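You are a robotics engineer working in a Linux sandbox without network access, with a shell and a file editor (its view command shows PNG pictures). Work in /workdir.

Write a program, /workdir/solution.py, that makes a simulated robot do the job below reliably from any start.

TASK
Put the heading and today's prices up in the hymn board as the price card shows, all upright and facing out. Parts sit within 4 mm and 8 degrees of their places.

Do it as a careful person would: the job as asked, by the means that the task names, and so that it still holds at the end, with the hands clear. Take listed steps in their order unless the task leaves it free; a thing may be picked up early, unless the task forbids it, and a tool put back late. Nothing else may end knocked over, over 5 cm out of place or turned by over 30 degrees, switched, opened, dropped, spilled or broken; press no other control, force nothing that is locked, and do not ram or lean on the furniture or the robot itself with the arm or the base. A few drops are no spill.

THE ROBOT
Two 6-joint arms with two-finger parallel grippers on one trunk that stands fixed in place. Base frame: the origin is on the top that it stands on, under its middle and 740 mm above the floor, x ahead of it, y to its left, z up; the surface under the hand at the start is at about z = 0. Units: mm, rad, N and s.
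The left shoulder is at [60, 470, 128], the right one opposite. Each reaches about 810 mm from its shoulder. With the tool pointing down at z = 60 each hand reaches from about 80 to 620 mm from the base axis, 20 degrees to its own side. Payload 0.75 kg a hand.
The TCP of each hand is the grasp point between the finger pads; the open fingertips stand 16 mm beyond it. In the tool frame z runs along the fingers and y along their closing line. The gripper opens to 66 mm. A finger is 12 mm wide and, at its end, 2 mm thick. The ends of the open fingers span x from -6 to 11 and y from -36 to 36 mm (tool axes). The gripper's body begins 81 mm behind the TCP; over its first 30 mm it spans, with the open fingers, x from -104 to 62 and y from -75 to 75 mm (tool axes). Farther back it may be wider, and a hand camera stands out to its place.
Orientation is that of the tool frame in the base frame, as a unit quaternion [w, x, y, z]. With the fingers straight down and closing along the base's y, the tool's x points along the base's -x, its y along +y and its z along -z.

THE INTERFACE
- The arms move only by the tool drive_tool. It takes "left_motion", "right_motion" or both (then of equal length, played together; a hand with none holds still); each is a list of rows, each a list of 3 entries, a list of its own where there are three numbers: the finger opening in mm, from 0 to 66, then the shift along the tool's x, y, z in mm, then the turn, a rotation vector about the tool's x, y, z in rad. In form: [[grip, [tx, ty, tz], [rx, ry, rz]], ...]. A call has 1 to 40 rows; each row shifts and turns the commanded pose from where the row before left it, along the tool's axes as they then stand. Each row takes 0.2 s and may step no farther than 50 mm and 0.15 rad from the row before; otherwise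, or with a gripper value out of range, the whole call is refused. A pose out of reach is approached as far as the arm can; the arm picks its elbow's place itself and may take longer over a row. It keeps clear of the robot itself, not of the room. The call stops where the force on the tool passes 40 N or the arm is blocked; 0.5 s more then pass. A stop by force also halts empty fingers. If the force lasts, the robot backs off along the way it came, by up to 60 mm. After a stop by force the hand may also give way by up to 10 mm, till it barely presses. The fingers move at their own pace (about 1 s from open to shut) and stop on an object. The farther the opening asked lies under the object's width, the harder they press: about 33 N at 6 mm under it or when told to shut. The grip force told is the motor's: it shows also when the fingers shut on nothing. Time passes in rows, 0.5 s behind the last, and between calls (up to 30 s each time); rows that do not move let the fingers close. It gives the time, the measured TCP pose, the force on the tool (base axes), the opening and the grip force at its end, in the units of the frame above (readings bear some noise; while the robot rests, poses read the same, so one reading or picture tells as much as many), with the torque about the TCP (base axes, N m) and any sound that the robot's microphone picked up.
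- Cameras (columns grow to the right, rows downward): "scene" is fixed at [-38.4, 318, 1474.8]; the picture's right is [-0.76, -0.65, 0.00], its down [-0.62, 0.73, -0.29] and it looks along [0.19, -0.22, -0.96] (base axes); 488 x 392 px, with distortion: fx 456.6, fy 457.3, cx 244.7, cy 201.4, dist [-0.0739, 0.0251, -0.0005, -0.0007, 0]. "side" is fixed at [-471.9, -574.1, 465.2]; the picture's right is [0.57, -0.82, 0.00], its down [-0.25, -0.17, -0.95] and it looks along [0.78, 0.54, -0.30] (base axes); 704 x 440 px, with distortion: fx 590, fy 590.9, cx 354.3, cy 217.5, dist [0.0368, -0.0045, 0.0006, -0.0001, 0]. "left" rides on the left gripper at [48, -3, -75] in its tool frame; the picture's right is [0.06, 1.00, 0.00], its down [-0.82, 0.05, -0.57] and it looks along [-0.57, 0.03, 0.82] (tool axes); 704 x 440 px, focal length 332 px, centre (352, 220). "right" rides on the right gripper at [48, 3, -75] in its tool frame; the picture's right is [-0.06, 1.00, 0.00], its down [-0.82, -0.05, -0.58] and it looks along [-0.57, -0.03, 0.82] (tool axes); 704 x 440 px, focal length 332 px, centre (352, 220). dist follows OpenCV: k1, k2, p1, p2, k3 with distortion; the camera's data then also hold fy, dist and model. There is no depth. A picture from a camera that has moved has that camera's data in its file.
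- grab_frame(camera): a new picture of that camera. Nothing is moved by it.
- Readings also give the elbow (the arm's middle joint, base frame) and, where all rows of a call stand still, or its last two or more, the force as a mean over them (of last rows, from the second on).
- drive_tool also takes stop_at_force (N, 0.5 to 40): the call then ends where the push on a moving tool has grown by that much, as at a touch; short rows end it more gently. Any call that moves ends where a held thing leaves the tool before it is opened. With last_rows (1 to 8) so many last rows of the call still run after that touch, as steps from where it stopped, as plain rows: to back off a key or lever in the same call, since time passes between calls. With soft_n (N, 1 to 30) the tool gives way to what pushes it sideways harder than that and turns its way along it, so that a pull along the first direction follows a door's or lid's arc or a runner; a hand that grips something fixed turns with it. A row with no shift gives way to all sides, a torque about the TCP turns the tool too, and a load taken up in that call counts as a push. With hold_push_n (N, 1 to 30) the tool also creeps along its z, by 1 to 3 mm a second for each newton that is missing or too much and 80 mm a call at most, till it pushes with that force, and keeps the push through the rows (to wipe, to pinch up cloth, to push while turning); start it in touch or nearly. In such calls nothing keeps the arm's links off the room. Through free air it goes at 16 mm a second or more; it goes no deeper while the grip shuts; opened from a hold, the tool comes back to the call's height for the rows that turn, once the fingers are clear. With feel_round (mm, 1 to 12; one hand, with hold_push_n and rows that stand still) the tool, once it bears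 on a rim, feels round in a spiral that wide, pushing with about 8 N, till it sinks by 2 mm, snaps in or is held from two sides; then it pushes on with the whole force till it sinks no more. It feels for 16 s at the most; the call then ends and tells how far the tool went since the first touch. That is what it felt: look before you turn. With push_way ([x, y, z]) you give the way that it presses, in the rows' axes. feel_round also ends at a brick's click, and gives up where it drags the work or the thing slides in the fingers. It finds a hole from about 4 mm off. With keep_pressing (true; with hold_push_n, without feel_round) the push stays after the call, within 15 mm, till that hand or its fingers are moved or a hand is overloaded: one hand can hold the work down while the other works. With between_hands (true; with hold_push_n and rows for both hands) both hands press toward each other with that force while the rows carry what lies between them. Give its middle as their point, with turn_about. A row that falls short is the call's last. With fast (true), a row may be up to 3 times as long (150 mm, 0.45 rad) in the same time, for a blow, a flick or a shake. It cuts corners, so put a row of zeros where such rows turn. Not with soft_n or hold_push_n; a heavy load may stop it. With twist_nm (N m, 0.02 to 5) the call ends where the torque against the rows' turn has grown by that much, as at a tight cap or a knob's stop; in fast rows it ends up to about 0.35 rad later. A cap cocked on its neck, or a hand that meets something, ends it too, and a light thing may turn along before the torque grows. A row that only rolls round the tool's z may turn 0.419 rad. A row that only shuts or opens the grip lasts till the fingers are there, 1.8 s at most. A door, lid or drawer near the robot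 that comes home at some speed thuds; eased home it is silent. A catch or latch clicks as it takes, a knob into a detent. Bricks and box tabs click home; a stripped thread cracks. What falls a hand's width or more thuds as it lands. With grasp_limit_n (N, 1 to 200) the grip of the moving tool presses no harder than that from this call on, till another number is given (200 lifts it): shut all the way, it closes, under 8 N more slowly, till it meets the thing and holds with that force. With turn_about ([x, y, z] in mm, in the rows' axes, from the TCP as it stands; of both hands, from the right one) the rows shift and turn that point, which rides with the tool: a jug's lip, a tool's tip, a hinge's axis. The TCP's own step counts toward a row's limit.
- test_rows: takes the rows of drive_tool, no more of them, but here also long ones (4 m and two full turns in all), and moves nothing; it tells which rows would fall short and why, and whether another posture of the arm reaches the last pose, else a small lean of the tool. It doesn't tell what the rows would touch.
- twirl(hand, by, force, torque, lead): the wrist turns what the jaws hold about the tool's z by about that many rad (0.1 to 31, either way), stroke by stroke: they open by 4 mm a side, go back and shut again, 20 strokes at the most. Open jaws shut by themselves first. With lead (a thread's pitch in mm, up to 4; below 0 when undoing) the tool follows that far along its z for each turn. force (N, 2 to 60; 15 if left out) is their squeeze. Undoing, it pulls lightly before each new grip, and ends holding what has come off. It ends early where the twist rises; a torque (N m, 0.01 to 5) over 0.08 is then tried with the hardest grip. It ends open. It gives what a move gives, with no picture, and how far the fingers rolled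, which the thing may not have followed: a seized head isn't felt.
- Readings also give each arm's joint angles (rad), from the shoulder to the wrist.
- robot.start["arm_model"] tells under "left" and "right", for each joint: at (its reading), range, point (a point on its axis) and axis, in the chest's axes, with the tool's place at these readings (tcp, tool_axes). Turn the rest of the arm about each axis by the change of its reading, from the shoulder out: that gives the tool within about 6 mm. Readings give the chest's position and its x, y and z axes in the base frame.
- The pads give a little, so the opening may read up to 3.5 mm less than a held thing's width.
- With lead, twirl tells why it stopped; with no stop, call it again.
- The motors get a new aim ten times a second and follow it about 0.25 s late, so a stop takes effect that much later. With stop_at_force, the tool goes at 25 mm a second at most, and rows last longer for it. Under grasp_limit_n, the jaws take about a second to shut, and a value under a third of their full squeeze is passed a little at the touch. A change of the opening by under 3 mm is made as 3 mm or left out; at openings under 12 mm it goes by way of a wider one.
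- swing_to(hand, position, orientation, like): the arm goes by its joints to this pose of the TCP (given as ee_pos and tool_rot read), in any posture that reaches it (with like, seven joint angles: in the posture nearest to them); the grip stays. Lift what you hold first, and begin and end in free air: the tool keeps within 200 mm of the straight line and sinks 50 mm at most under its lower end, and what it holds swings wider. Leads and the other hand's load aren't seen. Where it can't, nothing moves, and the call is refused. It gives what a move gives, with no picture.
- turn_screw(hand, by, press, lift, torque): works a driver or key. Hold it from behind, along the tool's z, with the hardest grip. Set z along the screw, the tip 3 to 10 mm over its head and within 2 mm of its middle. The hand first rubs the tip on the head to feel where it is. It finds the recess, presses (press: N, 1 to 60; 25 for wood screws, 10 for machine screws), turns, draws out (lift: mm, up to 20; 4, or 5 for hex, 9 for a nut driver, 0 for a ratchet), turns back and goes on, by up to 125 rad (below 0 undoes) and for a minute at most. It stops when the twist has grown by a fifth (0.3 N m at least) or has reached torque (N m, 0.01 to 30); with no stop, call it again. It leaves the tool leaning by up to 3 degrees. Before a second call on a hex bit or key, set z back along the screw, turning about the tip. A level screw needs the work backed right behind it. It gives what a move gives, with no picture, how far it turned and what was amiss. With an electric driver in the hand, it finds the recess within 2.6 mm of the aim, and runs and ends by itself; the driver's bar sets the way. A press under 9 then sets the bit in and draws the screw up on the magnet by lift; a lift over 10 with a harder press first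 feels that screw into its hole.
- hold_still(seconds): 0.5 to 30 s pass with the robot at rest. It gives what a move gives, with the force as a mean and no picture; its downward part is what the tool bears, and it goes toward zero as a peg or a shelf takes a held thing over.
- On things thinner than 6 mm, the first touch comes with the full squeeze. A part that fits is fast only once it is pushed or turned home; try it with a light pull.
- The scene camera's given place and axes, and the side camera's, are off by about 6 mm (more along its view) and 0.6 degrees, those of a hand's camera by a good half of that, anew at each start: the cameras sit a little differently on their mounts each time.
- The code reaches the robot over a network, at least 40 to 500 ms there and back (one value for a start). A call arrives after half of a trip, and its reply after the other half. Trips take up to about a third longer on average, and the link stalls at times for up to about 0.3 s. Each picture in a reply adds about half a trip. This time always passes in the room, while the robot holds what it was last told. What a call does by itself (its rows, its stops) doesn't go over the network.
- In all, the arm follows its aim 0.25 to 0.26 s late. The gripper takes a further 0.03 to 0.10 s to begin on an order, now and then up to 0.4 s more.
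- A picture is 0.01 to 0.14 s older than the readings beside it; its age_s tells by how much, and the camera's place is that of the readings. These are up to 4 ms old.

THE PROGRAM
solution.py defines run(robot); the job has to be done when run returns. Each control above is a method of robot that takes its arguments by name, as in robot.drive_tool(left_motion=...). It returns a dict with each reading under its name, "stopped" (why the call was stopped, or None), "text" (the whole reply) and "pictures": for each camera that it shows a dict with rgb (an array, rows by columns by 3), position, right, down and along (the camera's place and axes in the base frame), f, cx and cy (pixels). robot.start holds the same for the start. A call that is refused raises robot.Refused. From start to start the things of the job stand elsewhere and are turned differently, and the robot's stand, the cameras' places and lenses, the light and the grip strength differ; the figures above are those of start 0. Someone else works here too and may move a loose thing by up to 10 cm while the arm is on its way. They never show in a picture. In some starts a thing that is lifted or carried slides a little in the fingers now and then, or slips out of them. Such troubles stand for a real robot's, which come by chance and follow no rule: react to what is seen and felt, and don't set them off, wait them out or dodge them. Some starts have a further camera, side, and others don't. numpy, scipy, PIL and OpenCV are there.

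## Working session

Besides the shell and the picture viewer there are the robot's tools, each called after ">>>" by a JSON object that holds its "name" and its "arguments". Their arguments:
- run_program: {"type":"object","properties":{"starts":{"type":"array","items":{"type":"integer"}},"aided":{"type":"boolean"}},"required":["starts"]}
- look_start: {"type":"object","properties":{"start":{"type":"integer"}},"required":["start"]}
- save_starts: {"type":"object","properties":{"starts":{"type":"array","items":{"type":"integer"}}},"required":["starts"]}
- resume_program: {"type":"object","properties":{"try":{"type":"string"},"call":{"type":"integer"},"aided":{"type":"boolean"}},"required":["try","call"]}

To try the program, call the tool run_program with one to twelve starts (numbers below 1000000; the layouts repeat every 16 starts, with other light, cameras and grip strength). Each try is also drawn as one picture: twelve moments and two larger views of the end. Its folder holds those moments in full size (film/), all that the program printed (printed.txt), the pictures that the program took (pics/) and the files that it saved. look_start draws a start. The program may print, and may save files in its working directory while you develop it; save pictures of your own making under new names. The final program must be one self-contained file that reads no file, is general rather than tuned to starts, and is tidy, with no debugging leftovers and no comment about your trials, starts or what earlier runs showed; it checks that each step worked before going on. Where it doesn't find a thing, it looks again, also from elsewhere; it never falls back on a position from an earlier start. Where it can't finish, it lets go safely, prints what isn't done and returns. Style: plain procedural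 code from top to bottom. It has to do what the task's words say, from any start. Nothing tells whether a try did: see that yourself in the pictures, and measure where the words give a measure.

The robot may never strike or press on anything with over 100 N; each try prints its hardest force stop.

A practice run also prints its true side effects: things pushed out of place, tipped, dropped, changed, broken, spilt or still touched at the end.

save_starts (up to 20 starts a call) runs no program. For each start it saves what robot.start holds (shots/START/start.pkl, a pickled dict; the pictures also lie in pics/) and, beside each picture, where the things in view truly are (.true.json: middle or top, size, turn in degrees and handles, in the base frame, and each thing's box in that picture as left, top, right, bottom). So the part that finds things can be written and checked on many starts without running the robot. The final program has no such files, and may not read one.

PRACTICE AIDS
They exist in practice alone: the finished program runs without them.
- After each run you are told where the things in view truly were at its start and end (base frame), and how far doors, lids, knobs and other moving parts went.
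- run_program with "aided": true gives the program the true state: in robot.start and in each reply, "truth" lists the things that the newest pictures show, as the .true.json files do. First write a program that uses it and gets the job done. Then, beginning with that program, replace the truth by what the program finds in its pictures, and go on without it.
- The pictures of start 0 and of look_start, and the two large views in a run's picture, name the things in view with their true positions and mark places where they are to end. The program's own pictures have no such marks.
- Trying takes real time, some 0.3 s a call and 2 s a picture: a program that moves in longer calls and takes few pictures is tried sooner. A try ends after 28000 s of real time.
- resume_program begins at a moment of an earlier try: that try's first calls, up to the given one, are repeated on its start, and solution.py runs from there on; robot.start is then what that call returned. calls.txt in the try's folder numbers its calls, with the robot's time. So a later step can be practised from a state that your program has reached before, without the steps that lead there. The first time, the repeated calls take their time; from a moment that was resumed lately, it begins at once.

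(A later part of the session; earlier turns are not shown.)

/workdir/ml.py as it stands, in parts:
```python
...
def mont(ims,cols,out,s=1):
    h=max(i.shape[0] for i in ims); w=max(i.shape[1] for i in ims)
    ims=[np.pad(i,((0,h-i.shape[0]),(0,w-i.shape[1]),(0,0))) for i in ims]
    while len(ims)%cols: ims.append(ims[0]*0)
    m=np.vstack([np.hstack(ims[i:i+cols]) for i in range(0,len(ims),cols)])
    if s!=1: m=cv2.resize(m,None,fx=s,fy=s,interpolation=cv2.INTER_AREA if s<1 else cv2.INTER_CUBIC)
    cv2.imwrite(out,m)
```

```bash
cd /workdir; ls; ls src; cat src/1_base.py
```

```text
V.pkl
V2.pkl
an1.py
an2.py
an3.py
ba0.py
blobs.py
card.py
e2.py
fing.py
fitb.py
fitb2.py
kin.py
lib.py
ml.py
mont.py
mv.py
pics
reach.py
runs
shots
solution.py
src
start0
t_scene.py
v
1_base.py
3_vision.py
"""Put the heading and the day's prices up in the hymn board, as the price card shows.

The scene camera tells roughly where the board, the two racks and the card stand. The hand
cameras then fit edge models of these things, and one Kalman filter keeps both their places
and the arms' joint errors. The card's words and digits are matched against the plates' faces,
and each plate is taken by its top edge, carried over and lowered into its slot.

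A thing's own frame lies on the table: u to the right as seen from its front, v to its back,
z up. A plate's frame lies at the middle of its lower edge. Lengths are in mm.
"""
from types import SimpleNamespace

import cv2
import numpy as np
from scipy.ndimage import map_coordinates, maximum_filter
from scipy.optimize import linear_sum_assignment
from scipy.spatial import ConvexHull
from scipy.spatial.transform import Rotation

# Plates, slots and furniture.
PLATE_SIZE = {"tile": (42.0, 64.0), "slat": (120.0, 64.0), "heading": (170.0, 88.0)}
THICKNESS = 6.0
SLOT_DEPTH = 12.0
TREAD_Z = [25.0, 77.5, 130.0, 182.5]
TREAD_FRONT = [-93.0, -43.0, 7.0, 57.0]
SLOT_V = [-79.0, -29.0, 21.0, 71.0]
COLUMNS = [("slat", -72.2), ("tile", 25.2), ("tile", 77.5)]
CARD_LEAN = np.radians(28.0)
CARD_COLUMNS = [(-155.7, -1.0), (16.5, 66.3), (75.5, 125.3)]
CARD_ROWS = [(20.3, 69.1), (80.3, 129.1), (140.3, 189.1)]

# The robot.
JOINTS = [0, 1, 3, 4, 5, 6]
WIDE, AJAR = 66.0, 28.0
FINGER_OUTLINE = np.array([[14.7, 18.1, -20.0], [7.7, 1.5, 16.0], [7.7, 0.0, 16.0],
                           [-2.3, 0.0, 16.0], [-17.0, 4.0, -25.0]])


# ---------------------------------------------------------------- poses and solids

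def rot(vector):
    return cv2.Rodrigues(np.array(vector, float))[0]


def turn_of(matrix):
    return Rotation.from_matrix(matrix).as_rotvec()


def pose(position=(0, 0, 0), turn=(0, 0, 0)):
    result = np.eye(4)
    result[:3, :3] = rot(turn)
    result[:3, 3] = position
    return result


def pose_from(position, axes):
    result = np.eye(4)
    result[:3, :3] = Rotation.from_matrix(axes).as_matrix()
    result[:3, 3] = position
    return result


def inv(frame):
    result = np.eye(4)
    result[:3, :3] = frame[:3, :3].T
    result[:3, 3] = -frame[:3, :3].T @ frame[:3, 3]
    return result


def apply(frame, points):
    return np.asarray(points, float) @ frame[:3, :3].T + frame[:3, 3]


def difference(start, end):
    """The shift and the turn from one pose to another, in the first one's axes."""
    step = inv(start) @ end
    return np.r_[step[:3, 3], turn_of(step[:3, :3])]


def between(start, end, step):
    """Poses along the straight line, about step mm apart, without the first."""
    change = difference(start, end)
    count = int(max(np.linalg.norm(change[:3]), 250 * np.linalg.norm(change[3:])) / step) + 1
    return [start @ pose(change[:3] * k / count, change[3:] * k / count) for k in range(1, count + 1)]


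def grid(*axes):
    return np.array(np.meshgrid(*axes, indexing="ij"), float).reshape(len(axes), -1).T


def solid(points):
    """The convex hull of points: its face planes, and its edges with the two faces at each."""
    points = np.array(points, float)
    hull = ConvexHull(points)
    planes, face = np.unique(hull.equations.round(5) + 0.0, axis=0, return_inverse=True)
    face = face.ravel()
    edges = [[*np.delete(corners, k), face[i], face[other]]
             for i, corners in enumerate(hull.simplices)
             for k, other in enumerate(hull.neighbors[i]) if face[i] < face[other]]
    return SimpleNamespace(points=points, planes=planes, edges=np.array(edges))


def moved(body, frame):
    return SimpleNamespace(points=apply(frame, body.points), planes=body.planes @ inv(frame), edges=body.edges)


def first_hit(bodies, origin, rays):
    """For each ray, the multiple of it at which it first enters one of the solids."""
    nearest = np.full(len(rays), np.inf)
    for body in bodies:
        rate = rays @ body.planes[:, :3].T + 1e-12
        reach = -(body.planes @ np.r_[origin, 1]) / rate
        enter = np.where(rate < 0, reach, 0).max(1)
        leave = np.where(rate > 0, reach, np.inf).min(1)
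        nearest = np.minimum(nearest, np.where(enter < leave, enter, np.inf))
    return nearest


def plate_solid(kind):
    width, height = PLATE_SIZE[kind]
    if kind == "heading":
        half = [(width / 2, 0), (width / 2, 60), (0, height)]
    else:
        radius = 10.0
        half = [(width / 2, 0)] + [(width / 2 - radius * (1 - np.cos(a)), height - radius * (1 - np.sin(a)))
                                   for a in np.linspace(0, np.pi / 2, 5)]
    return solid(np.unique([(s * u, t * THICKNESS / 2, z) for u, z in half for s in (-1, 1) for t in (-1, 1)], axis=0))


PLATES = {kind: plate_solid(kind) for kind in PLATE_SIZE}


# ---------------------------------------------------------------- models of the things

def new_slot(kind, u, v, top, filled):
    return SimpleNamespace(kind=kind, frame=pose([u, v, top - SLOT_DEPTH]), filled=filled)


def line(start, end, dark_side, signed=True, weight=1.0):
    """A straight edge. An unsigned one may be darker on either side."""
    return np.r_[start, end, dark_side, signed, weight].astype(float)


def rim_lines(slot):
    """The outline of a slot's dark lining, just under its bevel."""
    u, v, z = PLATE_SIZE[slot.kind][0] / 2 + 0.85, 3.5, SLOT_DEPTH - 1
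    lines = []
    for s in (-1, 1):
        lines.append(line(*apply(slot.frame, [[-u, s * v, z], [u, s * v, z]]), [0, -s, 0]))
        lines.append(line(*apply(slot.frame, [[s * u, -2.4, z], [s * u, 2.4, z]]), [-s, 0, 0], weight=2.0))
    return lines


def new_thing(name, index, slots, solids, lines):
    return SimpleNamespace(name=name, index=np.arange(index, index + 3), slots=slots, solids=solids,
                           lines=np.array(lines + [rim for slot in slots for rim in rim_lines(slot)]))


def board_model(index):
    slots = [new_slot(kind, u, SLOT_V[row], TREAD_Z[row], False) for row in range(3) for kind, u in COLUMNS]
    slots.append(new_slot("heading", 0, SLOT_V[3], TREAD_Z[3], False))
    inner, outer, back = 145.7, 157.2, 85.0
    solids, lines = [], []
    for front, rear, z in zip(TREAD_FRONT, TREAD_FRONT[1:] + [back], TREAD_Z):
        solids.append(solid(grid([-inner, inner], [front + 0.5, back - 0.5], [0, z - 1.6])))
        lines.append(line([-inner, front, z], [inner, front, z], [0, 1, 1], False, 0.6))
        lines += [line([s * inner, front + 2, z], [s * inner, rear - 2, z], [s, 0, 0], False, 0.6) for s in (-1, 1)]
    lines.append(line([-inner, back, TREAD_Z[3]], [inner, back, TREAD_Z[3]], [0, -1, -1], False, 0.6))
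    cheek = [(-93, 0), (-93, 38.3), (73, 221.5), (92, 205), (92, 0)]
    for s in (-1, 1):
        solids.append(solid([(s * u, v, z) for u in (inner + 0.5, outer - 0.5) for v, z in cheek]))
        lines += [line([s * u, -93, 39.3], [s * u, 72.6, 222], [-s, 0, 0], False, 0.3) for u in (inner, outer)]
    return new_thing("hymn board", index, slots, solids, lines)


def rack_model(name, index, size, slots):
    base = solid(grid([-size[0] / 2, size[0] / 2], [-size[1] / 2, size[1] / 2], [0, 16.4]))
    return new_thing(name, index, [new_slot(kind, u, v, 18.0, True) for kind, u, v in slots], [base], [])


def on_card(u, s):
    """The point of the card's face that lies s up its slope."""
    return np.stack(np.broadcast_arrays(u, np.sin(CARD_LEAN) * s, np.cos(CARD_LEAN) * s), -1)


def card_model(index):
    lines = []
    for left, right in CARD_COLUMNS:
        for low, high in CARD_ROWS:
            lines += [line(on_card(left + 6, s), on_card(right - 6, s), on_card(0, way)) for s, way in ((low, 1), (high, -1))]
            lines += [line(on_card(u, low + 6), on_card(u, high - 6), [way, 0, 0]) for u, way in ((left, 1), (right, -1))]
    body = solid([(u, v, z) for u in (-210, 210) for v, z in ((3, 0), (193, 0), (144, 265))])
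    return new_thing("price card", index, [], [body], lines)


def plates_in(thing, but=None):
    return [moved(PLATES[slot.kind], slot.frame) for slot in thing.slots if slot.filled and slot is not but]


def thing_pose(thing, state):
    x, y, yaw = state[thing.index]
    return pose([x, y, 0], [0, 0, yaw])


# ---------------------------------------------------------------- kinematics

def new_arm(start, hand, index):
    model, chest = start["arm_model"][hand], np.array(start["chest position"])
    axes = np.array(model["axis"])[JOINTS]
    arm = SimpleNamespace(
        hand=hand, side=1 if hand == "left" else -1, index=np.arange(index, index + 6),
        zero=np.array(model["at"])[JOINTS], axes=axes / np.linalg.norm(axes, axis=1)[:, None],
        points=np.array(model["point"])[JOINTS] + chest, limits=np.array(model["range"])[JOINTS],
        tool=pose_from(model["tcp"] + chest, np.array(model["tool_axes"]).T),
        grip=WIDE, way=np.zeros(6), bias=np.zeros((3, 6)), mount=np.zeros(3), held=None, in_hand=None)
    take_readings(arm, start)
    arm.command = arm.read.copy()
    arm.lens = inv(arm.read) @ camera_pose(start["pictures"][hand])
    return arm


def take_readings(arm, reply):
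    w, x, y, z = reply[arm.hand + "_tool_rot"]
    arm.read = pose(reply[arm.hand + "_ee_pos"], Rotation.from_quat([x, y, z, w]).as_rotvec())
    arm.joints = inverse(arm, arm.read, np.array(reply[arm.hand + "_joint angles"])[JOINTS])[0]
    arm.opening = reply[arm.hand + "_opening"]


def links(arm, joints):
    """The tool's pose, and the axis and a point of each joint."""
    turn, shift = np.eye(3), np.zeros(3)
    axes, points = np.empty((6, 3)), np.empty((6, 3))
    for k, angle in enumerate(joints - arm.zero):
        axes[k], points[k] = turn @ arm.axes[k], turn @ arm.points[k] + shift
        turn = turn @ rot(arm.axes[k] * angle)
        shift = points[k] - turn @ arm.points[k]
    frame = np.eye(4)
    frame[:3, :3], frame[:3, 3] = turn, shift
    return frame @ arm.tool, axes, points


def forward(arm, joints):
    return links(arm, joints)[0]


def inverse(arm, target, seed=None):
    """Joint angles for a pose of the tool, and whether they reach it well within their range."""
    if seed is None:
        wrist = apply(target, [0, 0, -200]) - arm.points[0]
        bearing, facing = np.arctan2(wrist[1], wrist[0]), np.arctan2(target[1, 0], target[0, 0])
        seed = [-arm.side * bearing, 0, 1.5, 0, 1.6, arm.side * ((facing - bearing) % (2 * np.pi) - np.pi)]
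    joints = np.array(seed, float)
    for _ in range(30):
        tool, axes, points = links(arm, joints)
        error = np.r_[target[:3, 3] - tool[:3, 3], 200 * turn_of(target[:3, :3] @ tool[:3, :3].T)]
        if np.abs(error).max() < 0.01:
            low, high = arm.limits.T
            return joints, bool((joints > low + 0.15).all() and (joints < high - 0.1).all() and joints[4] > 0.25)
        rates = np.c_[np.cross(axes, tool[:3, 3] - points), 200 * axes].T
        step = np.linalg.solve(rates.T @ rates + 10 * np.eye(6), rates.T @ error)
        joints += step * min(1, 0.4 / np.abs(step).max())
    return joints, False


def tool_pose(job, arm):
    """Where the tool truly is, as far as the pictures have shown the joints' errors."""
    return forward(arm, arm.joints + job.state[arm.index])


def joints_for(job, arm, target, seed=None):
    """The joint readings at which the tool truly has this pose."""
    error = job.state[arm.index]
    joints, reached = inverse(arm, target, None if seed is None else seed + error)
    return joints - error, reached
```

```bash
cd /workdir; cat src/3_vision.py
```

```text
# ---------------------------------------------------------------- pictures and edges

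def camera_pose(picture):
    return pose_from(picture["position"], np.c_[picture["right"], picture["down"], picture["along"]])


def project(picture, camera, points):
    """Pixels of points, with NaN for those behind the camera."""
    local = apply(inv(camera), points)
    flat = local[..., :2] / np.where(local[..., 2:] > 10, local[..., 2:], np.nan)
    if "dist" in picture:
        k1, k2, p1, p2, k3 = picture["dist"]
        x, y = flat[..., 0], flat[..., 1]
        r2 = x * x + y * y
        radial = 1 + r2 * (k1 + r2 * (k2 + r2 * k3))
        flat = np.stack([x * radial + 2 * p1 * x * y + p2 * (r2 + 2 * x * x),
                         y * radial + p1 * (r2 + 2 * y * y) + 2 * p2 * x * y], -1)
    return flat * [picture["f"], picture.get("fy", picture["f"])] + [picture["cx"] - 0.5, picture["cy"] - 0.5]


def rays_through(picture, camera, pixels):
    flat = (pixels - [picture["cx"] - 0.5, picture["cy"] - 0.5]) / picture["f"]
    return np.c_[flat, np.ones(len(flat))] @ camera[:3, :3].T


def sample(image, pixels, outside=0.0):
    pixels = np.nan_to_num(pixels, nan=-9.0)
    return map_coordinates(image, [pixels[..., 1], pixels[..., 0]], order=1, cval=outside)


def blur(image, sigma):
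    return cv2.GaussianBlur(np.asarray(image, np.float32), (0, 0), sigma)


def finger_corners(opening):
    return [(FINGER_OUTLINE + [0, opening / 2, 0]) * [1, s, 1] for s in (-1, 1)]


def free_area(arm, picture):
    """1 where a hand camera's picture isn't covered by the fingers."""
    height, width = picture["rgb"].shape[:2]
    covered = np.zeros((height, width), np.uint8)
    for border, corners in zip((0, width), finger_corners(arm.opening)):
        outer, heel, top, low, inner = project(picture, pose(arm.mount) @ arm.lens, corners)
        shoulder = heel + (outer - heel) * 35 / (outer - heel)[1]
        foot = low + (inner - low) * (height - low[1]) / (inner - low)[1]
        outline = [top, heel, shoulder, (border, shoulder[1]), (border, height), foot, low]
        cv2.fillPoly(covered, [np.int32(outline)], 1)
    return 1.0 - cv2.dilate(covered, np.ones((11, 11)))


def take_shot(job, arm):
    picture = job.robot.grab_frame(camera=arm.hand)["pictures"][arm.hand]
    return SimpleNamespace(picture=picture, red=blur(picture["rgb"][..., 0], 0.7),
                           free=free_area(arm, picture), joints=arm.joints.copy())


def silhouette(body, eye, weight):
    """The edges of a dark solid that form its outline as seen from a point."""
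    facing = body.planes @ np.r_[eye, 1] > 0
    middle = body.points.mean(0)
    return [line(body.points[a], body.points[b], middle - body.points[a], True, weight)
            for a, b, one, other in body.edges if facing[one] != facing[other]]


def edge_points(picture, camera, lines):
    """Points along the lines, with their pixels and the normals towards the dark side."""
    lines = np.array(lines)
    along = lines[:, 3:6] - lines[:, :3]
    length = np.linalg.norm(along, axis=1)
    counts = np.where(length < 4.5, 1, np.maximum(3, length // 3.5)).astype(int)
    which = np.repeat(np.arange(len(lines)), counts)
    part = np.concatenate([(np.arange(count) + 0.5) / count for count in counts])
    points = lines[which, :3] + along[which] * part[:, None]
    pixels = project(picture, camera, points)
    tangent = project(picture, camera, points + 1e-3 * along[which]) - pixels
    normals = tangent[:, ::-1] * [-1, 1] / (np.linalg.norm(tangent, axis=1)[:, None] + 1e-12)
    darker = project(picture, camera, points + 1e-3 * lines[which, 6:9]) - pixels
    normals *= np.sign((darker * normals).sum(1))[:, None]
    return SimpleNamespace(points=points, pixels=pixels, normals=normals,
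                           signed=lines[which, 9] > 0, weight=lines[which, 10])


def only(edges, keep):
    return SimpleNamespace(**{name: values[keep] for name, values in vars(edges).items()})


def visible_edges(shot, camera, lines, light, dark):
    """The edge points that show in a shot: not hidden, and with no dark solid beside them."""
    edges = edge_points(shot.picture, camera, lines)
    eye = camera[:3, 3]
    beside = [edges.pixels + reach * edges.normals for reach in (-4, 4)]
    edges = only(edges, (sample(shot.free, beside[0]) > 0.9) & (sample(shot.free, beside[1]) > 0.9))
    rays = edges.points - eye
    keep = first_hit(light + dark, eye, rays) > 1 - 0.3 / np.linalg.norm(rays, axis=1)
    for reach in (2.5, 6):
        rays = rays_through(shot.picture, camera, edges.pixels - reach * edges.normals)
        keep &= first_hit(dark, eye, rays) >= first_hit(light, eye, rays)
    return only(edges, keep)


def edge_offsets(image, edges, reach):
    """How far along its normal each edge point's edge lies in the image, and whether one was found."""
    steps = np.arange(-reach - 1, reach + 1.01, 0.5)
    profile = sample(image, edges.pixels[:, None] + edges.normals[:, None] * steps[:, None], np.nan)
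    fall = profile[:, :-2] - profile[:, 2:]
    fall = np.nan_to_num(np.where(edges.signed[:, None], fall, np.abs(fall)))
    best = (fall * np.exp(-0.6 * (steps[1:-1] / reach) ** 2))[:, 1:-1].argmax(1) + 1
    rows = np.arange(len(best))
    before, peak, after = fall[rows, best - 1], fall[rows, best], fall[rows, best + 1]
    offsets = steps[1:-1][best] + 0.25 * np.clip((after - before) / (2 * peak - before - after + 1e-6), -1, 1)
    return offsets, (peak > np.where(edges.signed, 7, 3.5)) & (peak >= before) & (peak >= after)


def edge_rates(picture, camera, edges):
    """How the edge points move along their normals as the camera shifts and turns."""
    local = apply(inv(camera), edges.points)
    slope = picture["f"] * np.c_[edges.normals, -(edges.normals * local[:, :2]).sum(1) / local[:, 2]] / local[:, 2:]
    return np.c_[-slope, np.cross(slope, local)]


def fit_edges(shot, camera_at, edges_at, covariance, change, reaches):
    """Fit a state's change, whose prior has this covariance, to the edges in a shot."""
    prior = np.linalg.inv(covariance)
    result = SimpleNamespace(change=change, covariance=covariance, share=0.0, count=0)
    for reach in reaches:
        camera = camera_at(change)
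        edges = edges_at(camera)
        offsets, found = edge_offsets(shot.red, edges, reach)
        if found.sum() < 6:
            return SimpleNamespace(change=change, covariance=covariance, share=0.0, count=0)
        motion = np.array([difference(camera, camera_at(change + 1e-4 * unit)) for unit in np.eye(len(change))]).T / 1e-4
        rates = edge_rates(shot.picture, camera, edges) @ motion
        step = np.zeros(len(change))
        for _ in range(6):
            miss = offsets - rates @ step
            weight = found * edges.weight / (1 + (miss / max(0.7, reach / 4)) ** 2) / max(1, reach / 3) ** 2
            information = prior + rates.T @ (rates * weight[:, None])
            step = np.linalg.solve(information, rates.T @ (weight * offsets) - prior @ change)
        change = change + step
        good = found & (np.abs(offsets - rates @ step) < 1.5)
        counted = edges.signed | good
        result = SimpleNamespace(change=change, covariance=np.linalg.inv(information),
                                 share=good.sum() / max(1, counted.sum()), count=int(good.sum()))
    return result


def darkening(image, sigma):
    """The image's slope towards the dark, as two pictures."""
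    smooth = blur(np.log(image + 20), sigma)
    return [-cv2.Sobel(smooth, cv2.CV_32F, *order) * sigma / 3 for order in ((1, 0), (0, 1))]


def edge_match(slopes, pixels, normals):
    """How well each of several sets of pixels lies on edges with these normals."""
    height, width = slopes[0].shape
    inside = (pixels > 0).all(-1) & (pixels < [width - 1, height - 1]).all(-1)
    columns, rows = np.moveaxis(np.where(inside[..., None], pixels + 0.5, 0).astype(int), -1, 0)
    fall = slopes[0][rows, columns] * normals[:, 0] + slopes[1][rows, columns] * normals[:, 1]
    return (np.clip(fall, -0.1, 0.5) * inside).sum(-1)


def calibrate_camera(arm, shots):
    """Find how a hand's camera sits on its mount from the open fingers' outline."""
    picture = shots[0].picture
    shot = SimpleNamespace(picture=picture, red=np.mean([each.red for each in shots], 0))
    lines = []
    for s, (outer, heel, top, low, inner) in zip((-1, 1), finger_corners(arm.opening)):
        lines += [line(heel + 0.1 * (outer - heel), heel + 0.7 * (outer - heel), [-1, 0, -1]),
                  line(top + 0.15 * (low - top), top + 0.85 * (low - top), [0, s, 0], weight=2.0),
                  line(low + 0.1 * (inner - low), low + 0.9 * (inner - low), [0, s, 0])]
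    edges = edge_points(picture, arm.lens, lines)
    shifts = grid(np.arange(-9, 9, 0.5), np.arange(-9, 9, 0.5), np.arange(-16, 16, 1.0))
    match = edge_match(darkening(shot.red, 1.5), project(picture, arm.lens, edges.points - shifts[:, None]), edges.normals)
    fit = fit_edges(shot, lambda shift: pose(shift) @ arm.lens, lambda camera: edge_points(picture, camera, lines),
                    25 * np.eye(3), shifts[match.argmax()], (4, 3, 2))
    if fit.share > 0.7:
        arm.mount = fit.change
    return fit.share > 0.7


# ---------------------------------------------------------------- following things with a hand's camera

def camera_in(thing, arm, shot, state):
    tool = forward(arm, shot.joints + state[arm.index])
    return inv(thing_pose(thing, state)) @ tool @ pose(arm.mount) @ arm.lens


def thing_edges(thing, arm, shot, camera):
    dark = plates_in(thing)
    weight = 0.1 if thing.name == "hymn board" else 0.6
    lines = list(thing.lines) + [each for body in dark for each in silhouette(body, camera[:3, 3], weight)]
    if arm.held:
        dark.append(moved(PLATES[arm.held], camera @ inv(pose(arm.mount) @ arm.lens) @ arm.in_hand))
    return visible_edges(shot, camera, lines, thing.solids, dark)


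def likely_cameras(thing, arm, shot, camera, span):
    """Camera poses that bring the thing's edges onto the picture's, for it lying up to span mm off."""
    edges = thing_edges(thing, arm, shot, camera)
    edges = only(edges, np.flatnonzero(edges.signed)[::max(1, edges.signed.sum() // 200)])
    if len(edges.points) < 10:
        return []
    middle = edges.points.mean(0)
    steps = np.arange(-span, span, np.linalg.norm(middle - camera[:3, 3]) / 110)
    shifts = grid(steps, steps, [0])
    yaws = np.radians(np.arange(-12, 12.1, 2))
    slopes = [slope * shot.free for slope in darkening(shot.red, 2.0)]
    turns = [pose(middle, [0, 0, yaw]) @ pose(-middle) for yaw in yaws]
    match = np.array([edge_match(slopes, project(shot.picture, camera, apply(turn, edges.points) + shifts[:, None]),
                                 edges.normals) for turn in turns])
    cube = match.reshape(len(yaws), len(steps), len(steps))
    peaks = np.flatnonzero(cube == maximum_filter(cube, 5))
    best = peaks[np.argsort(-match.ravel()[peaks])[:6]]
    return [inv(pose(shifts[k % len(shifts)]) @ turns[k // len(shifts)]) @ camera for k in best]


def track(job, thing, arm, shot, span=0):
    """Update the filter from a shot of a thing; with a span, search that far for it first."""
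    index = np.r_[arm.index, thing.index]
    covariance = job.covariance[np.ix_(index, index)]

    def camera_at(change):
        state = job.state.copy()
        state[index] += change
        return camera_in(thing, arm, shot, state)

    def fit_from(change, reaches):
        return fit_edges(shot, camera_at, lambda camera: thing_edges(thing, arm, shot, camera), covariance, change, reaches)

    fits = [fit_from(np.zeros(9), (9, 6, 4, 3, 2))]
    if span:
        camera = camera_at(np.zeros(9))
        motion = np.array([difference(camera, camera_at(1e-4 * unit)) for unit in np.eye(9)]).T / 1e-4
        gain = covariance @ motion.T @ np.linalg.inv(motion @ covariance @ motion.T + np.diag([0.01] * 3 + [1e-7] * 3))
        fits += [fit_from(gain @ difference(camera, other), (8, 6, 4, 3, 2, 2))
                 for other in likely_cameras(thing, arm, shot, camera, span)]
    fit = max(fits, key=lambda each: each.count * each.share)
    fit.surprise = np.sqrt(fit.change @ np.linalg.solve(covariance, fit.change))
    if fit.share < 0.62 or fit.count < 25 or fit.surprise > 9:
        return False
    spread = job.covariance[:, index] @ np.linalg.inv(covariance)
    job.state += spread @ fit.change
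    job.covariance += spread @ (fit.covariance - covariance) @ spread.T
    return True


# ---------------------------------------------------------------- finding things with the scene camera

def ring(half_u, half_v, z, centre_v=0):
    return np.r_[grid([-half_u, half_u], np.linspace(-half_v, half_v, 14) + centre_v, [z]),
                 grid(np.linspace(-half_u, half_u, 14), [centre_v - half_v, centre_v + half_v], [z])]


def scene_pattern(thing):
    """Triples of a feature's name, points that have it and points that lack it."""
    if thing.name == "price card":
        margin = np.r_[grid([-195, -180, 180, 195], np.arange(20, 290, 30)), grid(np.arange(-160, 161, 40), [292])]
        panel = np.r_[grid([-160, 160], np.arange(20, 200, 30)), grid(np.arange(-140, 141, 35), [14, 75, 135, 195])]
        around = np.r_[grid([-225, 225], np.arange(20, 290, 30)), grid(np.arange(-200, 201, 40), [-20])]
        return [("white", on_card(*margin.T), on_card(*np.r_[panel, around].T))]
    marks, gaps = [], []
    for slot in thing.slots:
        half = PLATE_SIZE[slot.kind][0] / 2 - 5
        across = np.linspace(-half, half, int(half / 8) + 2)
        marks.append(apply(slot.frame, grid(across, [0], [32, 56] if slot.filled else [SLOT_DEPTH])))
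        gaps.append(apply(slot.frame, grid(across, [-11, 11, 20, 30], [SLOT_DEPTH])))
    marks, gaps = np.concatenate(marks), np.concatenate(gaps)
    if thing.name == "hymn board":
        treads = np.concatenate([grid(np.linspace(-138, 138, 12), [v + 4, v + 28], [z])
                                 for v, z in zip(TREAD_FRONT, TREAD_Z)])
        return [("dark", marks, gaps), ("brown", treads, ring(170, 105, 0))]
    half_u, half_v = thing.solids[0].points.max(0)[:2]
    return [("dark", marks, np.r_[gaps, ring(half_u, half_v, 18), ring(half_u + 15, half_v + 15, 0)])]


def scene_features(job, picture):
    """Pictures of how dark, brown and white the scene is beside the table, with the arms left out."""
    camera = camera_pose(picture)
    rgb = blur(picture["rgb"], 0.7) + 1
    table = project(picture, camera, grid(np.arange(50, 600, 20), np.arange(-450, 451, 20), [0]))
    colours = np.array([sample(rgb[..., k], table) for k in range(3)]).T
    rgb /= np.median(colours[colours[:, 0] >= np.percentile(colours[:, 0], 60)], 0)
    features = {"dark": np.clip(1.6 * (0.8 - rgb[..., 0]), 0, 1),
                "brown": np.clip((0.96 - rgb[..., 1] / rgb[..., 0]) / 0.12, 0, 1) * (rgb[..., 0] > 0.3),
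                "white": np.clip((rgb[..., 2] / rgb[..., 0] - 1.1) / 0.4, 0, 1) * np.clip(5 * rgb[..., 0] - 3, 0, 1)}
    covered = np.zeros(rgb.shape[:2], np.uint8)
    for arm in job.arms:
        tool, _, points = links(arm, arm.joints)
        chain = np.r_[points, [apply(tool, [0, 0, -60])]]
        for a, b in zip(chain, chain[1:]):
            ends = np.int32(project(picture, camera, [a, b]))
            cv2.line(covered, tuple(ends[0]), tuple(ends[1]), 1, int(90 * picture["f"] / np.linalg.norm(a - camera[:3, 3])))
    return {name: np.where(covered, np.nan, image).astype(np.float32) for name, image in features.items()}


def scan(thing, picture, features, middle, xs, ys, yaws):
    """The best match of a thing's pattern over a grid of places, and that place."""
    camera = camera_pose(picture)
    pitch, margin = xs[1] - xs[0], int(300 / (xs[1] - xs[0]))
    plane = grid(*[values[0] + pitch * np.arange(-margin, len(values) + margin) for values in (xs, ys)])
    eye = apply(inv(pose([*middle[:2], 0], [0, 0, middle[2]])), camera[:3, 3])
    layers, scores = {}, np.zeros((len(yaws), len(xs), len(ys)), np.float32)
    for name, marks, gaps in scene_pattern(thing):
        gaps = gaps[first_hit(plates_in(thing) + thing.solids[4:], eye, gaps - eye) > 0.999]
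        for points, sign in ((marks, 1), (gaps, -1)):
            for z in set(points[:, 2]):
                if (name, z) not in layers:
                    seen = sample(features[name], project(picture, camera, np.c_[plane, np.full(len(plane), z)]), np.nan)
                    layers[name, z] = np.nan_to_num(seen, nan=0.2).reshape(len(xs) + 2 * margin, -1)
            for score, yaw in zip(scores, yaws):
                cells = np.rint(apply(pose(turn=[0, 0, yaw]), points)[:, :2] / pitch).astype(int) + margin
                total = sum(layers[name, z][i:i + len(xs), j:j + len(ys)] for (i, j), z in zip(cells, points[:, 2]))
                score += total * (sign / len(points))
    k, i, j = np.unravel_index(scores.argmax(), scores.shape)
    return scores.max() / len(scene_pattern(thing)), np.array([xs[i], ys[j], yaws[k]])


def find_in_scene(job, thing, picture):
    """Put a thing into the filter anew, where the scene picture shows it."""
    features = scene_features(job, picture)
    side = {"slat rack": 1, "number rack": -1}.get(thing.name, 0)
    xs, ys = np.arange(40, 720, 5.0), np.arange(-600 if side < 1 else -50, 600 if side > -1 else 50, 5.0)
    _, place = scan(thing, picture, features, [300, 300 * side, -np.pi / 2], xs, ys, np.radians(np.arange(-138, -41, 4)))
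    near = np.arange(-15, 15.1, 2.5)
    score, place = scan(thing, picture, features, place, place[0] + near, place[1] + near, place[2] + np.radians(np.arange(-6, 7)))
    if score < 0.2:
        return False
    job.state[thing.index] = place
    job.covariance[thing.index, :] = job.covariance[:, thing.index] = 0
    job.covariance[thing.index, thing.index] = [15.0 ** 2, 15.0 ** 2, 0.04 ** 2]
    return True


def new_job(robot):
    job = SimpleNamespace(robot=robot, arms=[new_arm(robot.start, "left", 0), new_arm(robot.start, "right", 6)])
    job.board = board_model(12)
    job.slats = rack_model("slat rack", 15, (200, 230), [("slat", 0, v) for v in (-100, -50, 0, 50)] + [("heading", 0, 100)])
    job.tiles = rack_model("number rack", 18, (190, 160), [("tile", u, v) for v in (-60, 0, 60) for u in (-60, 0, 60)])
    job.card = card_model(21)
    job.things = [job.board, job.slats, job.tiles, job.card]
    job.state = np.zeros(24)
    job.covariance = np.diag(np.r_[np.tile([0.02, 0.02, 0.025, 0.04, 0.04, 0.07], 2), np.ones(12)] ** 2)
    return job
```

```bash
cd /workdir; cat lib.py ml.py t_scene.py mv.py; ls runs
```

```text
import glob as _g
exec(''.join(open(f).read() for f in sorted(_g.glob('/workdir/src/[0-9]*.py'))))
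import pickle,json,time
from ml import mont
np.set_printoptions(linewidth=200,suppress=True,precision=2)
def things(i):
    T={}
    for f in _g.glob(f'/workdir/shots/{i}/pics/*.true.json'):
        for t in json.load(open(f))['things']: T[t['name']]=t
    return T
def truth_places(T):
    f=lambda t:np.array([*t['centre'][:2],np.radians(t['yaw'])])
    o=[f(T['hymn board']),f(T['doughnut slat']),f(T['number zero tile'])]
    if 'price card' in T: c=f(T['price card']); c[:2]+=(rot([0,0,c[2]])@[0,-96.5,0])[:2]; o.append(c)
    return o
def overlay(job,thing,arm,shot,s=1):
    im=cv2.resize(shot.picture['rgb'][:,:,::-1],None,fx=s,fy=s,interpolation=cv2.INTER_CUBIC).copy()
    e=thing_edges(thing,arm,shot,camera_in(thing,arm,shot,job.state)); off,f=edge_offsets(shot.red,e,2)
    for x,o,ok,sg in zip(e.pixels,off,f,e.signed): cv2.circle(im,tuple(int(v) for v in((x+.5)*s-.5)*16),14,((0,255,0) if sg else (255,255,0)) if ok and abs(o)<1.5 else (0,0,255),-1,cv2.LINE_AA,4)
    return im
import cv2,numpy as np,pickle,sys
def mont(ims,cols,out,s=1):
    h=max(i.shape[0] for i in ims); w=max(i.shape[1] for i in ims)
    ims=[np.pad(i,((0,h-i.shape[0]),(0,w-i.shape[1]),(0,0))) for i in ims]
    while len(ims)%cols: ims.append(ims[0]*0)
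    m=np.vstack([np.hstack(ims[i:i+cols]) for i in range(0,len(ims),cols)])
    if s!=1: m=cv2.resize(m,None,fx=s,fy=s,interpolation=cv2.INTER_AREA if s<1 else cv2.INTER_CUBIC)
    cv2.imwrite(out,m)
from lib import *
import sys,os
_scan=scan; SC=[]
def scan2(*a):
    r=_scan(*a); SC.append(r[0]); return r
find_in_scene.__globals__['scan']=scan2
for i in [int(a) for a in sys.argv[1:]] or range(16):
    S=pickle.load(open(f'shots/{i}/start.pkl','rb')); job=new_job(SimpleNamespace(start=S)); tp=truth_places(things(i)); t=time.time(); o=''
    for k,th in enumerate(job.things):
        ok=find_in_scene(job,th,S['pictures']['scene']); d=job.state[th.index]-(tp[k] if k<len(tp) else 0); o+=f' | {SC[-1]:.2f} {d[0]:4.0f} {d[1]:4.0f} {np.degrees(d[2]):3.0f}'
    print(f'{i:3d}',o,round(time.time()-t,1))
def near(h,tilt):
    s=-1 if h=='left' else 1
    x=np.array([s,0,0.]); z=np.array([0,0,-1.]); return pose(R=np.c_[x,np.cross(z,x),z]@rot([0,-np.radians(tilt),0]))
class H: pass
def mk(robot,h):
    o=H(); o.h=h; o.a=arm(robot.start,h); o.grip=66; upd(o,robot.start); o.cmd=o.T.copy(); o.qc=o.q.copy(); return o
def upd(o,r):
    o.r=r; o.T=pose(r[o.h+'_ee_pos'],q2R(r[o.h+'_tool_rot'])); o.q=np.array(r[o.h+'_joint angles'])[J]
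def swing(robot,o,T):
    q,e=ik(o.a,T,seed(o.h,T))
    if e>.1: print('no ik'); return False
    try: r=robot.swing_to(hand=o.h,position=[float(x) for x in T[:3,3]],orientation=R2q(T[:3,:3]),like=[float(x) for x in np.insert(q,2,0)])
    except robot.Refused as ex: print('refused',ex); return False
    upd(o,r); o.cmd=T.copy(); o.qc=q; return True
def drive(robot,o,Ts,**kw):
    rows=[]
    for T in Ts:
        D=inv(o.cmd)@T; rows.append([float(o.grip),[float(x) for x in D[:3,3]],[float(x) for x in rvec(D[:3,:3])]]); o.cmd=T.copy()
    r=robot.drive_tool(**{o.h+'_motion':rows},**kw); upd(o,r); o.qc=ik(o.a,o.cmd,o.qc)[0]; return r
def driveq(robot,o,qs,**kw): return drive(robot,o,[fk(o.a,q) for q in qs],**kw)
002_start1
003_start0
004_start0
004_start4
004_start8
```

View /workdir/start0/pics/000_side.png

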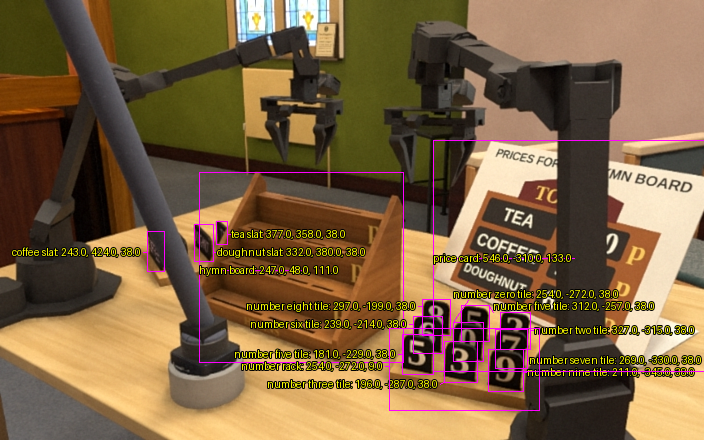

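```bash
cd /workdir; cat e2.py; cat > t_m.py <<'E'
from lib import *
L=pickle.load(open('runs/003_start0/log.pkl','rb'))
ims=[L[i][2]['pictures'][L[i][1]]['rgb'][:,:,::-1] for i in (6,10,11,13)]
mont(ims,2,'v/m.png')
E
python t_m.py; cat shots/0/pics/*scene*.true.json | head -c 2500
```

```text
def run(robot):
    LOG=[]; FR=[]
    Th=robot.start['truth']; Th=Th['things'] if isinstance(Th,dict) else Th
    g=lambda n:[t for t in Th if t['name']==n][0]
    B=frame(g('hymn board')); N=frame(g('number zero tile')); SR=frame(g('doughnut slat'))
    A={h:mk(robot,h) for h in('left','right')}
    def pic(o,tag):
        r=robot.grab_frame(camera=o.h); LOG.append(dict(tag=tag,h=o.h,pic=r['pictures'][o.h],r={k:v for k,v in o.r.items() if k not in('pictures','truth')},qc=o.qc.copy(),cmd=o.cmd.copy()))
    def fr(o,tag): FR.append(dict(tag=tag,h=o.h,r={k:v for k,v in o.r.items() if k not in('pictures','truth')},qc=o.qc.copy(),cmd=o.cmd.copy()))
    park={'left':pose([300,420,300],rot([0,0,-np.pi/2]))@near('left',10),'right':pose([260,-420,300],rot([0,0,-np.pi/2]))@near('right',10)}
    for h in A: swing(robot,A[h],park[h])
    LOG.append(dict(tag='scene',pic=robot.grab_frame(camera='scene')['pictures']['scene']))
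    for h,u0 in(('left',-72),('right',50)):
        o=A[h]
        for (u,v,z,t) in [(u0,-30,280,15),(u0,-60,230,10),(u0,-79,160,10),(u0,-79,120,0),(u0,-79,120,20),(u0,-29,170,10),(u0,21,220,20),(u0*.4,72,285,35)]:
            if swing(robot,o,B@pose([u,v,z])@near(h,t)): fr(o,'swing'); pic(o,'board')
        swing(robot,o,B@pose([u0,-30,270])@near(h,15))
        swing(robot,o,B@pose([u0,-40,210])@near(h,10)); q0=o.qc.copy(); fr(o,'swing'); pic(o,'hyst')
        for sg,n in((1,8),(-1,16),(1,16),(-1,8)):
            for i in range(n):
                driveq(robot,o,[o.qc+sg*np.array([.003,.004,.004,.006,.006,.006])]); fr(o,'ramp')
            pic(o,'hyst')
        for j in range(6):
            for sg in(1,-1):
                d=np.zeros(6); d[j]=sg*.04
                driveq(robot,o,[q0+d/2,q0+d,q0+d,q0+d/2,q0]); fr(o,'ret%d'%j); pic(o,'hyst')
        swing(robot,o,B@pose([u0,-30,280])@near(h,15))
        swing(robot,o,park[h])
        F=SR if h=='left' else N
        for (u,v,z,t) in [(0,0,220,0),(0,0,150,0),(0,0,140,15),(0,-50,130,5),(0,50,150,10)]:
            if swing(robot,o,F@pose([u,v,z])@near(h,t)): fr(o,'swing'); pic(o,'rack')
        for gp in(30,6,0,66):
            o.grip=gp; drive(robot,o,[o.cmd]); pic(o,'grip')
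        swing(robot,o,park[h])
    pickle.dump(dict(LOG=LOG,FR=FR,start={k:v for k,v in robot.start.items() if k!='pictures'}),open('log.pkl','wb'))
{"time_s": 0.0, "things": [{"name": "hymn board", "centre": [247.0, 48.0, 111.0], "size": [314.0, 186.0, 222.0], "yaw": -90.0, "tilt": 0, "foot_top_z": [0.0, 222.0], "box": [174, 139, 286, 266]}, {"name": "heading board", "centre": [422.0, 335.0, 50.0], "size": [170.0, 6.0, 88.0], "yaw": -116.0, "tilt": 0, "foot_top_z": [6.0, 94.0], "box": [109, 229, 162, 253]}, {"name": "tea slat", "centre": [377.0, 358.0, 38.0], "size": [120.0, 6.0, 64.0], "yaw": -116.0, "tilt": 0, "foot_top_z": [6.0, 70.0], "box": [121, 246, 160, 264]}, {"name": "number eight tile", "centre": [297.0, -199.0, 38.0], "size": [42.0, 6.0, 64.0], "yaw": -75.0, "tilt": 0, "foot_top_z": [6.0, 70.0], "box": [268, 140, 275, 156]}, {"name": "number zero tile", "centre": [254.0, -272.0, 38.0], "size": [42.0, 6.0, 64.0], "yaw": -75.0, "tilt": 0, "foot_top_z": [6.0, 70.0], "box": [291, 132, 298, 149]}, {"name": "coffee slat", "centre": [243.0, 424.0, 38.0], "size": [120.0, 6.0, 64.0], "yaw": -116.0, "tilt": 0, "foot_top_z": [6.0, 70.0], "box": [137, 296, 158, 308]}, {"name": "number nine tile", "centre": [211.0, -345.0, 38.0], "size": [42.0, 6.0, 64.0], "yaw": -75.0, "tilt": 0, "foot_top_z": [6.0, 70.0], "box": [314, 125, 321, 140]}, {"name": "number five tile", "centre": [312.0, -257.0, 38.0], "size": [42.0, 6.0, 64.0], "yaw": -75.0, "tilt": 0, "foot_top_z": [6.0, 70.0], "box": [274, 126, 282, 142]}, {"name": "doughnut slat", "centre": [332.0, 380.0, 38.0], "size": [120.0, 6.0, 64.0], "yaw": -116.0, "tilt": 0, "foot_top_z": [6.0, 70.0], "box": [126, 260, 163, 279]}, {"name": "number six tile", "centre": [239.0, -214.0, 38.0], "size": [42.0, 6.0, 64.0], "yaw": -75.0,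 "tilt": 0, "foot_top_z": [6.0, 70.0], "box": [283, 147, 291, 163]}, {"name": "number five tile", "centre": [181.0, -229.0, 38.0], "size": [42.0, 6.0, 64.0], "yaw": -75.0, "tilt": 0, "foot_top_z": [6.0, 70.0], "box": [299, 154, 307, 170]}, {"name": "number two tile", "centre": [327.0, -315.0, 38.0], "size": [42.0, 6.0, 64.0], "yaw": -75.0, "tilt": 0, "foot_top_z": [6.0, 70.0], "box": [282, 111, 289, 127]}, {"name": "number seven tile", "centre": [269.0, -330.0, 38.0], "size": [42.0, 6.0, 64.0], "yaw": -75.0, "tilt": 0, "foot_top_z": [6.0, 70.0], "box": [297, 118, 305, 134]}, {"name": "number three tile", "centre": [196.0, -287.0, 38.0], "size": [42.0, 6.0, 64.0], "yaw": -75.0, "tilt": 0, "foot_top_z": [6.0, 70.0], "box": [306, 139, 314, 155]}, {"name": "number rack", "centre": [254.0, -272.0, 9.0], "size": [190.0, 160.0, 18.0], "yaw": -7
```

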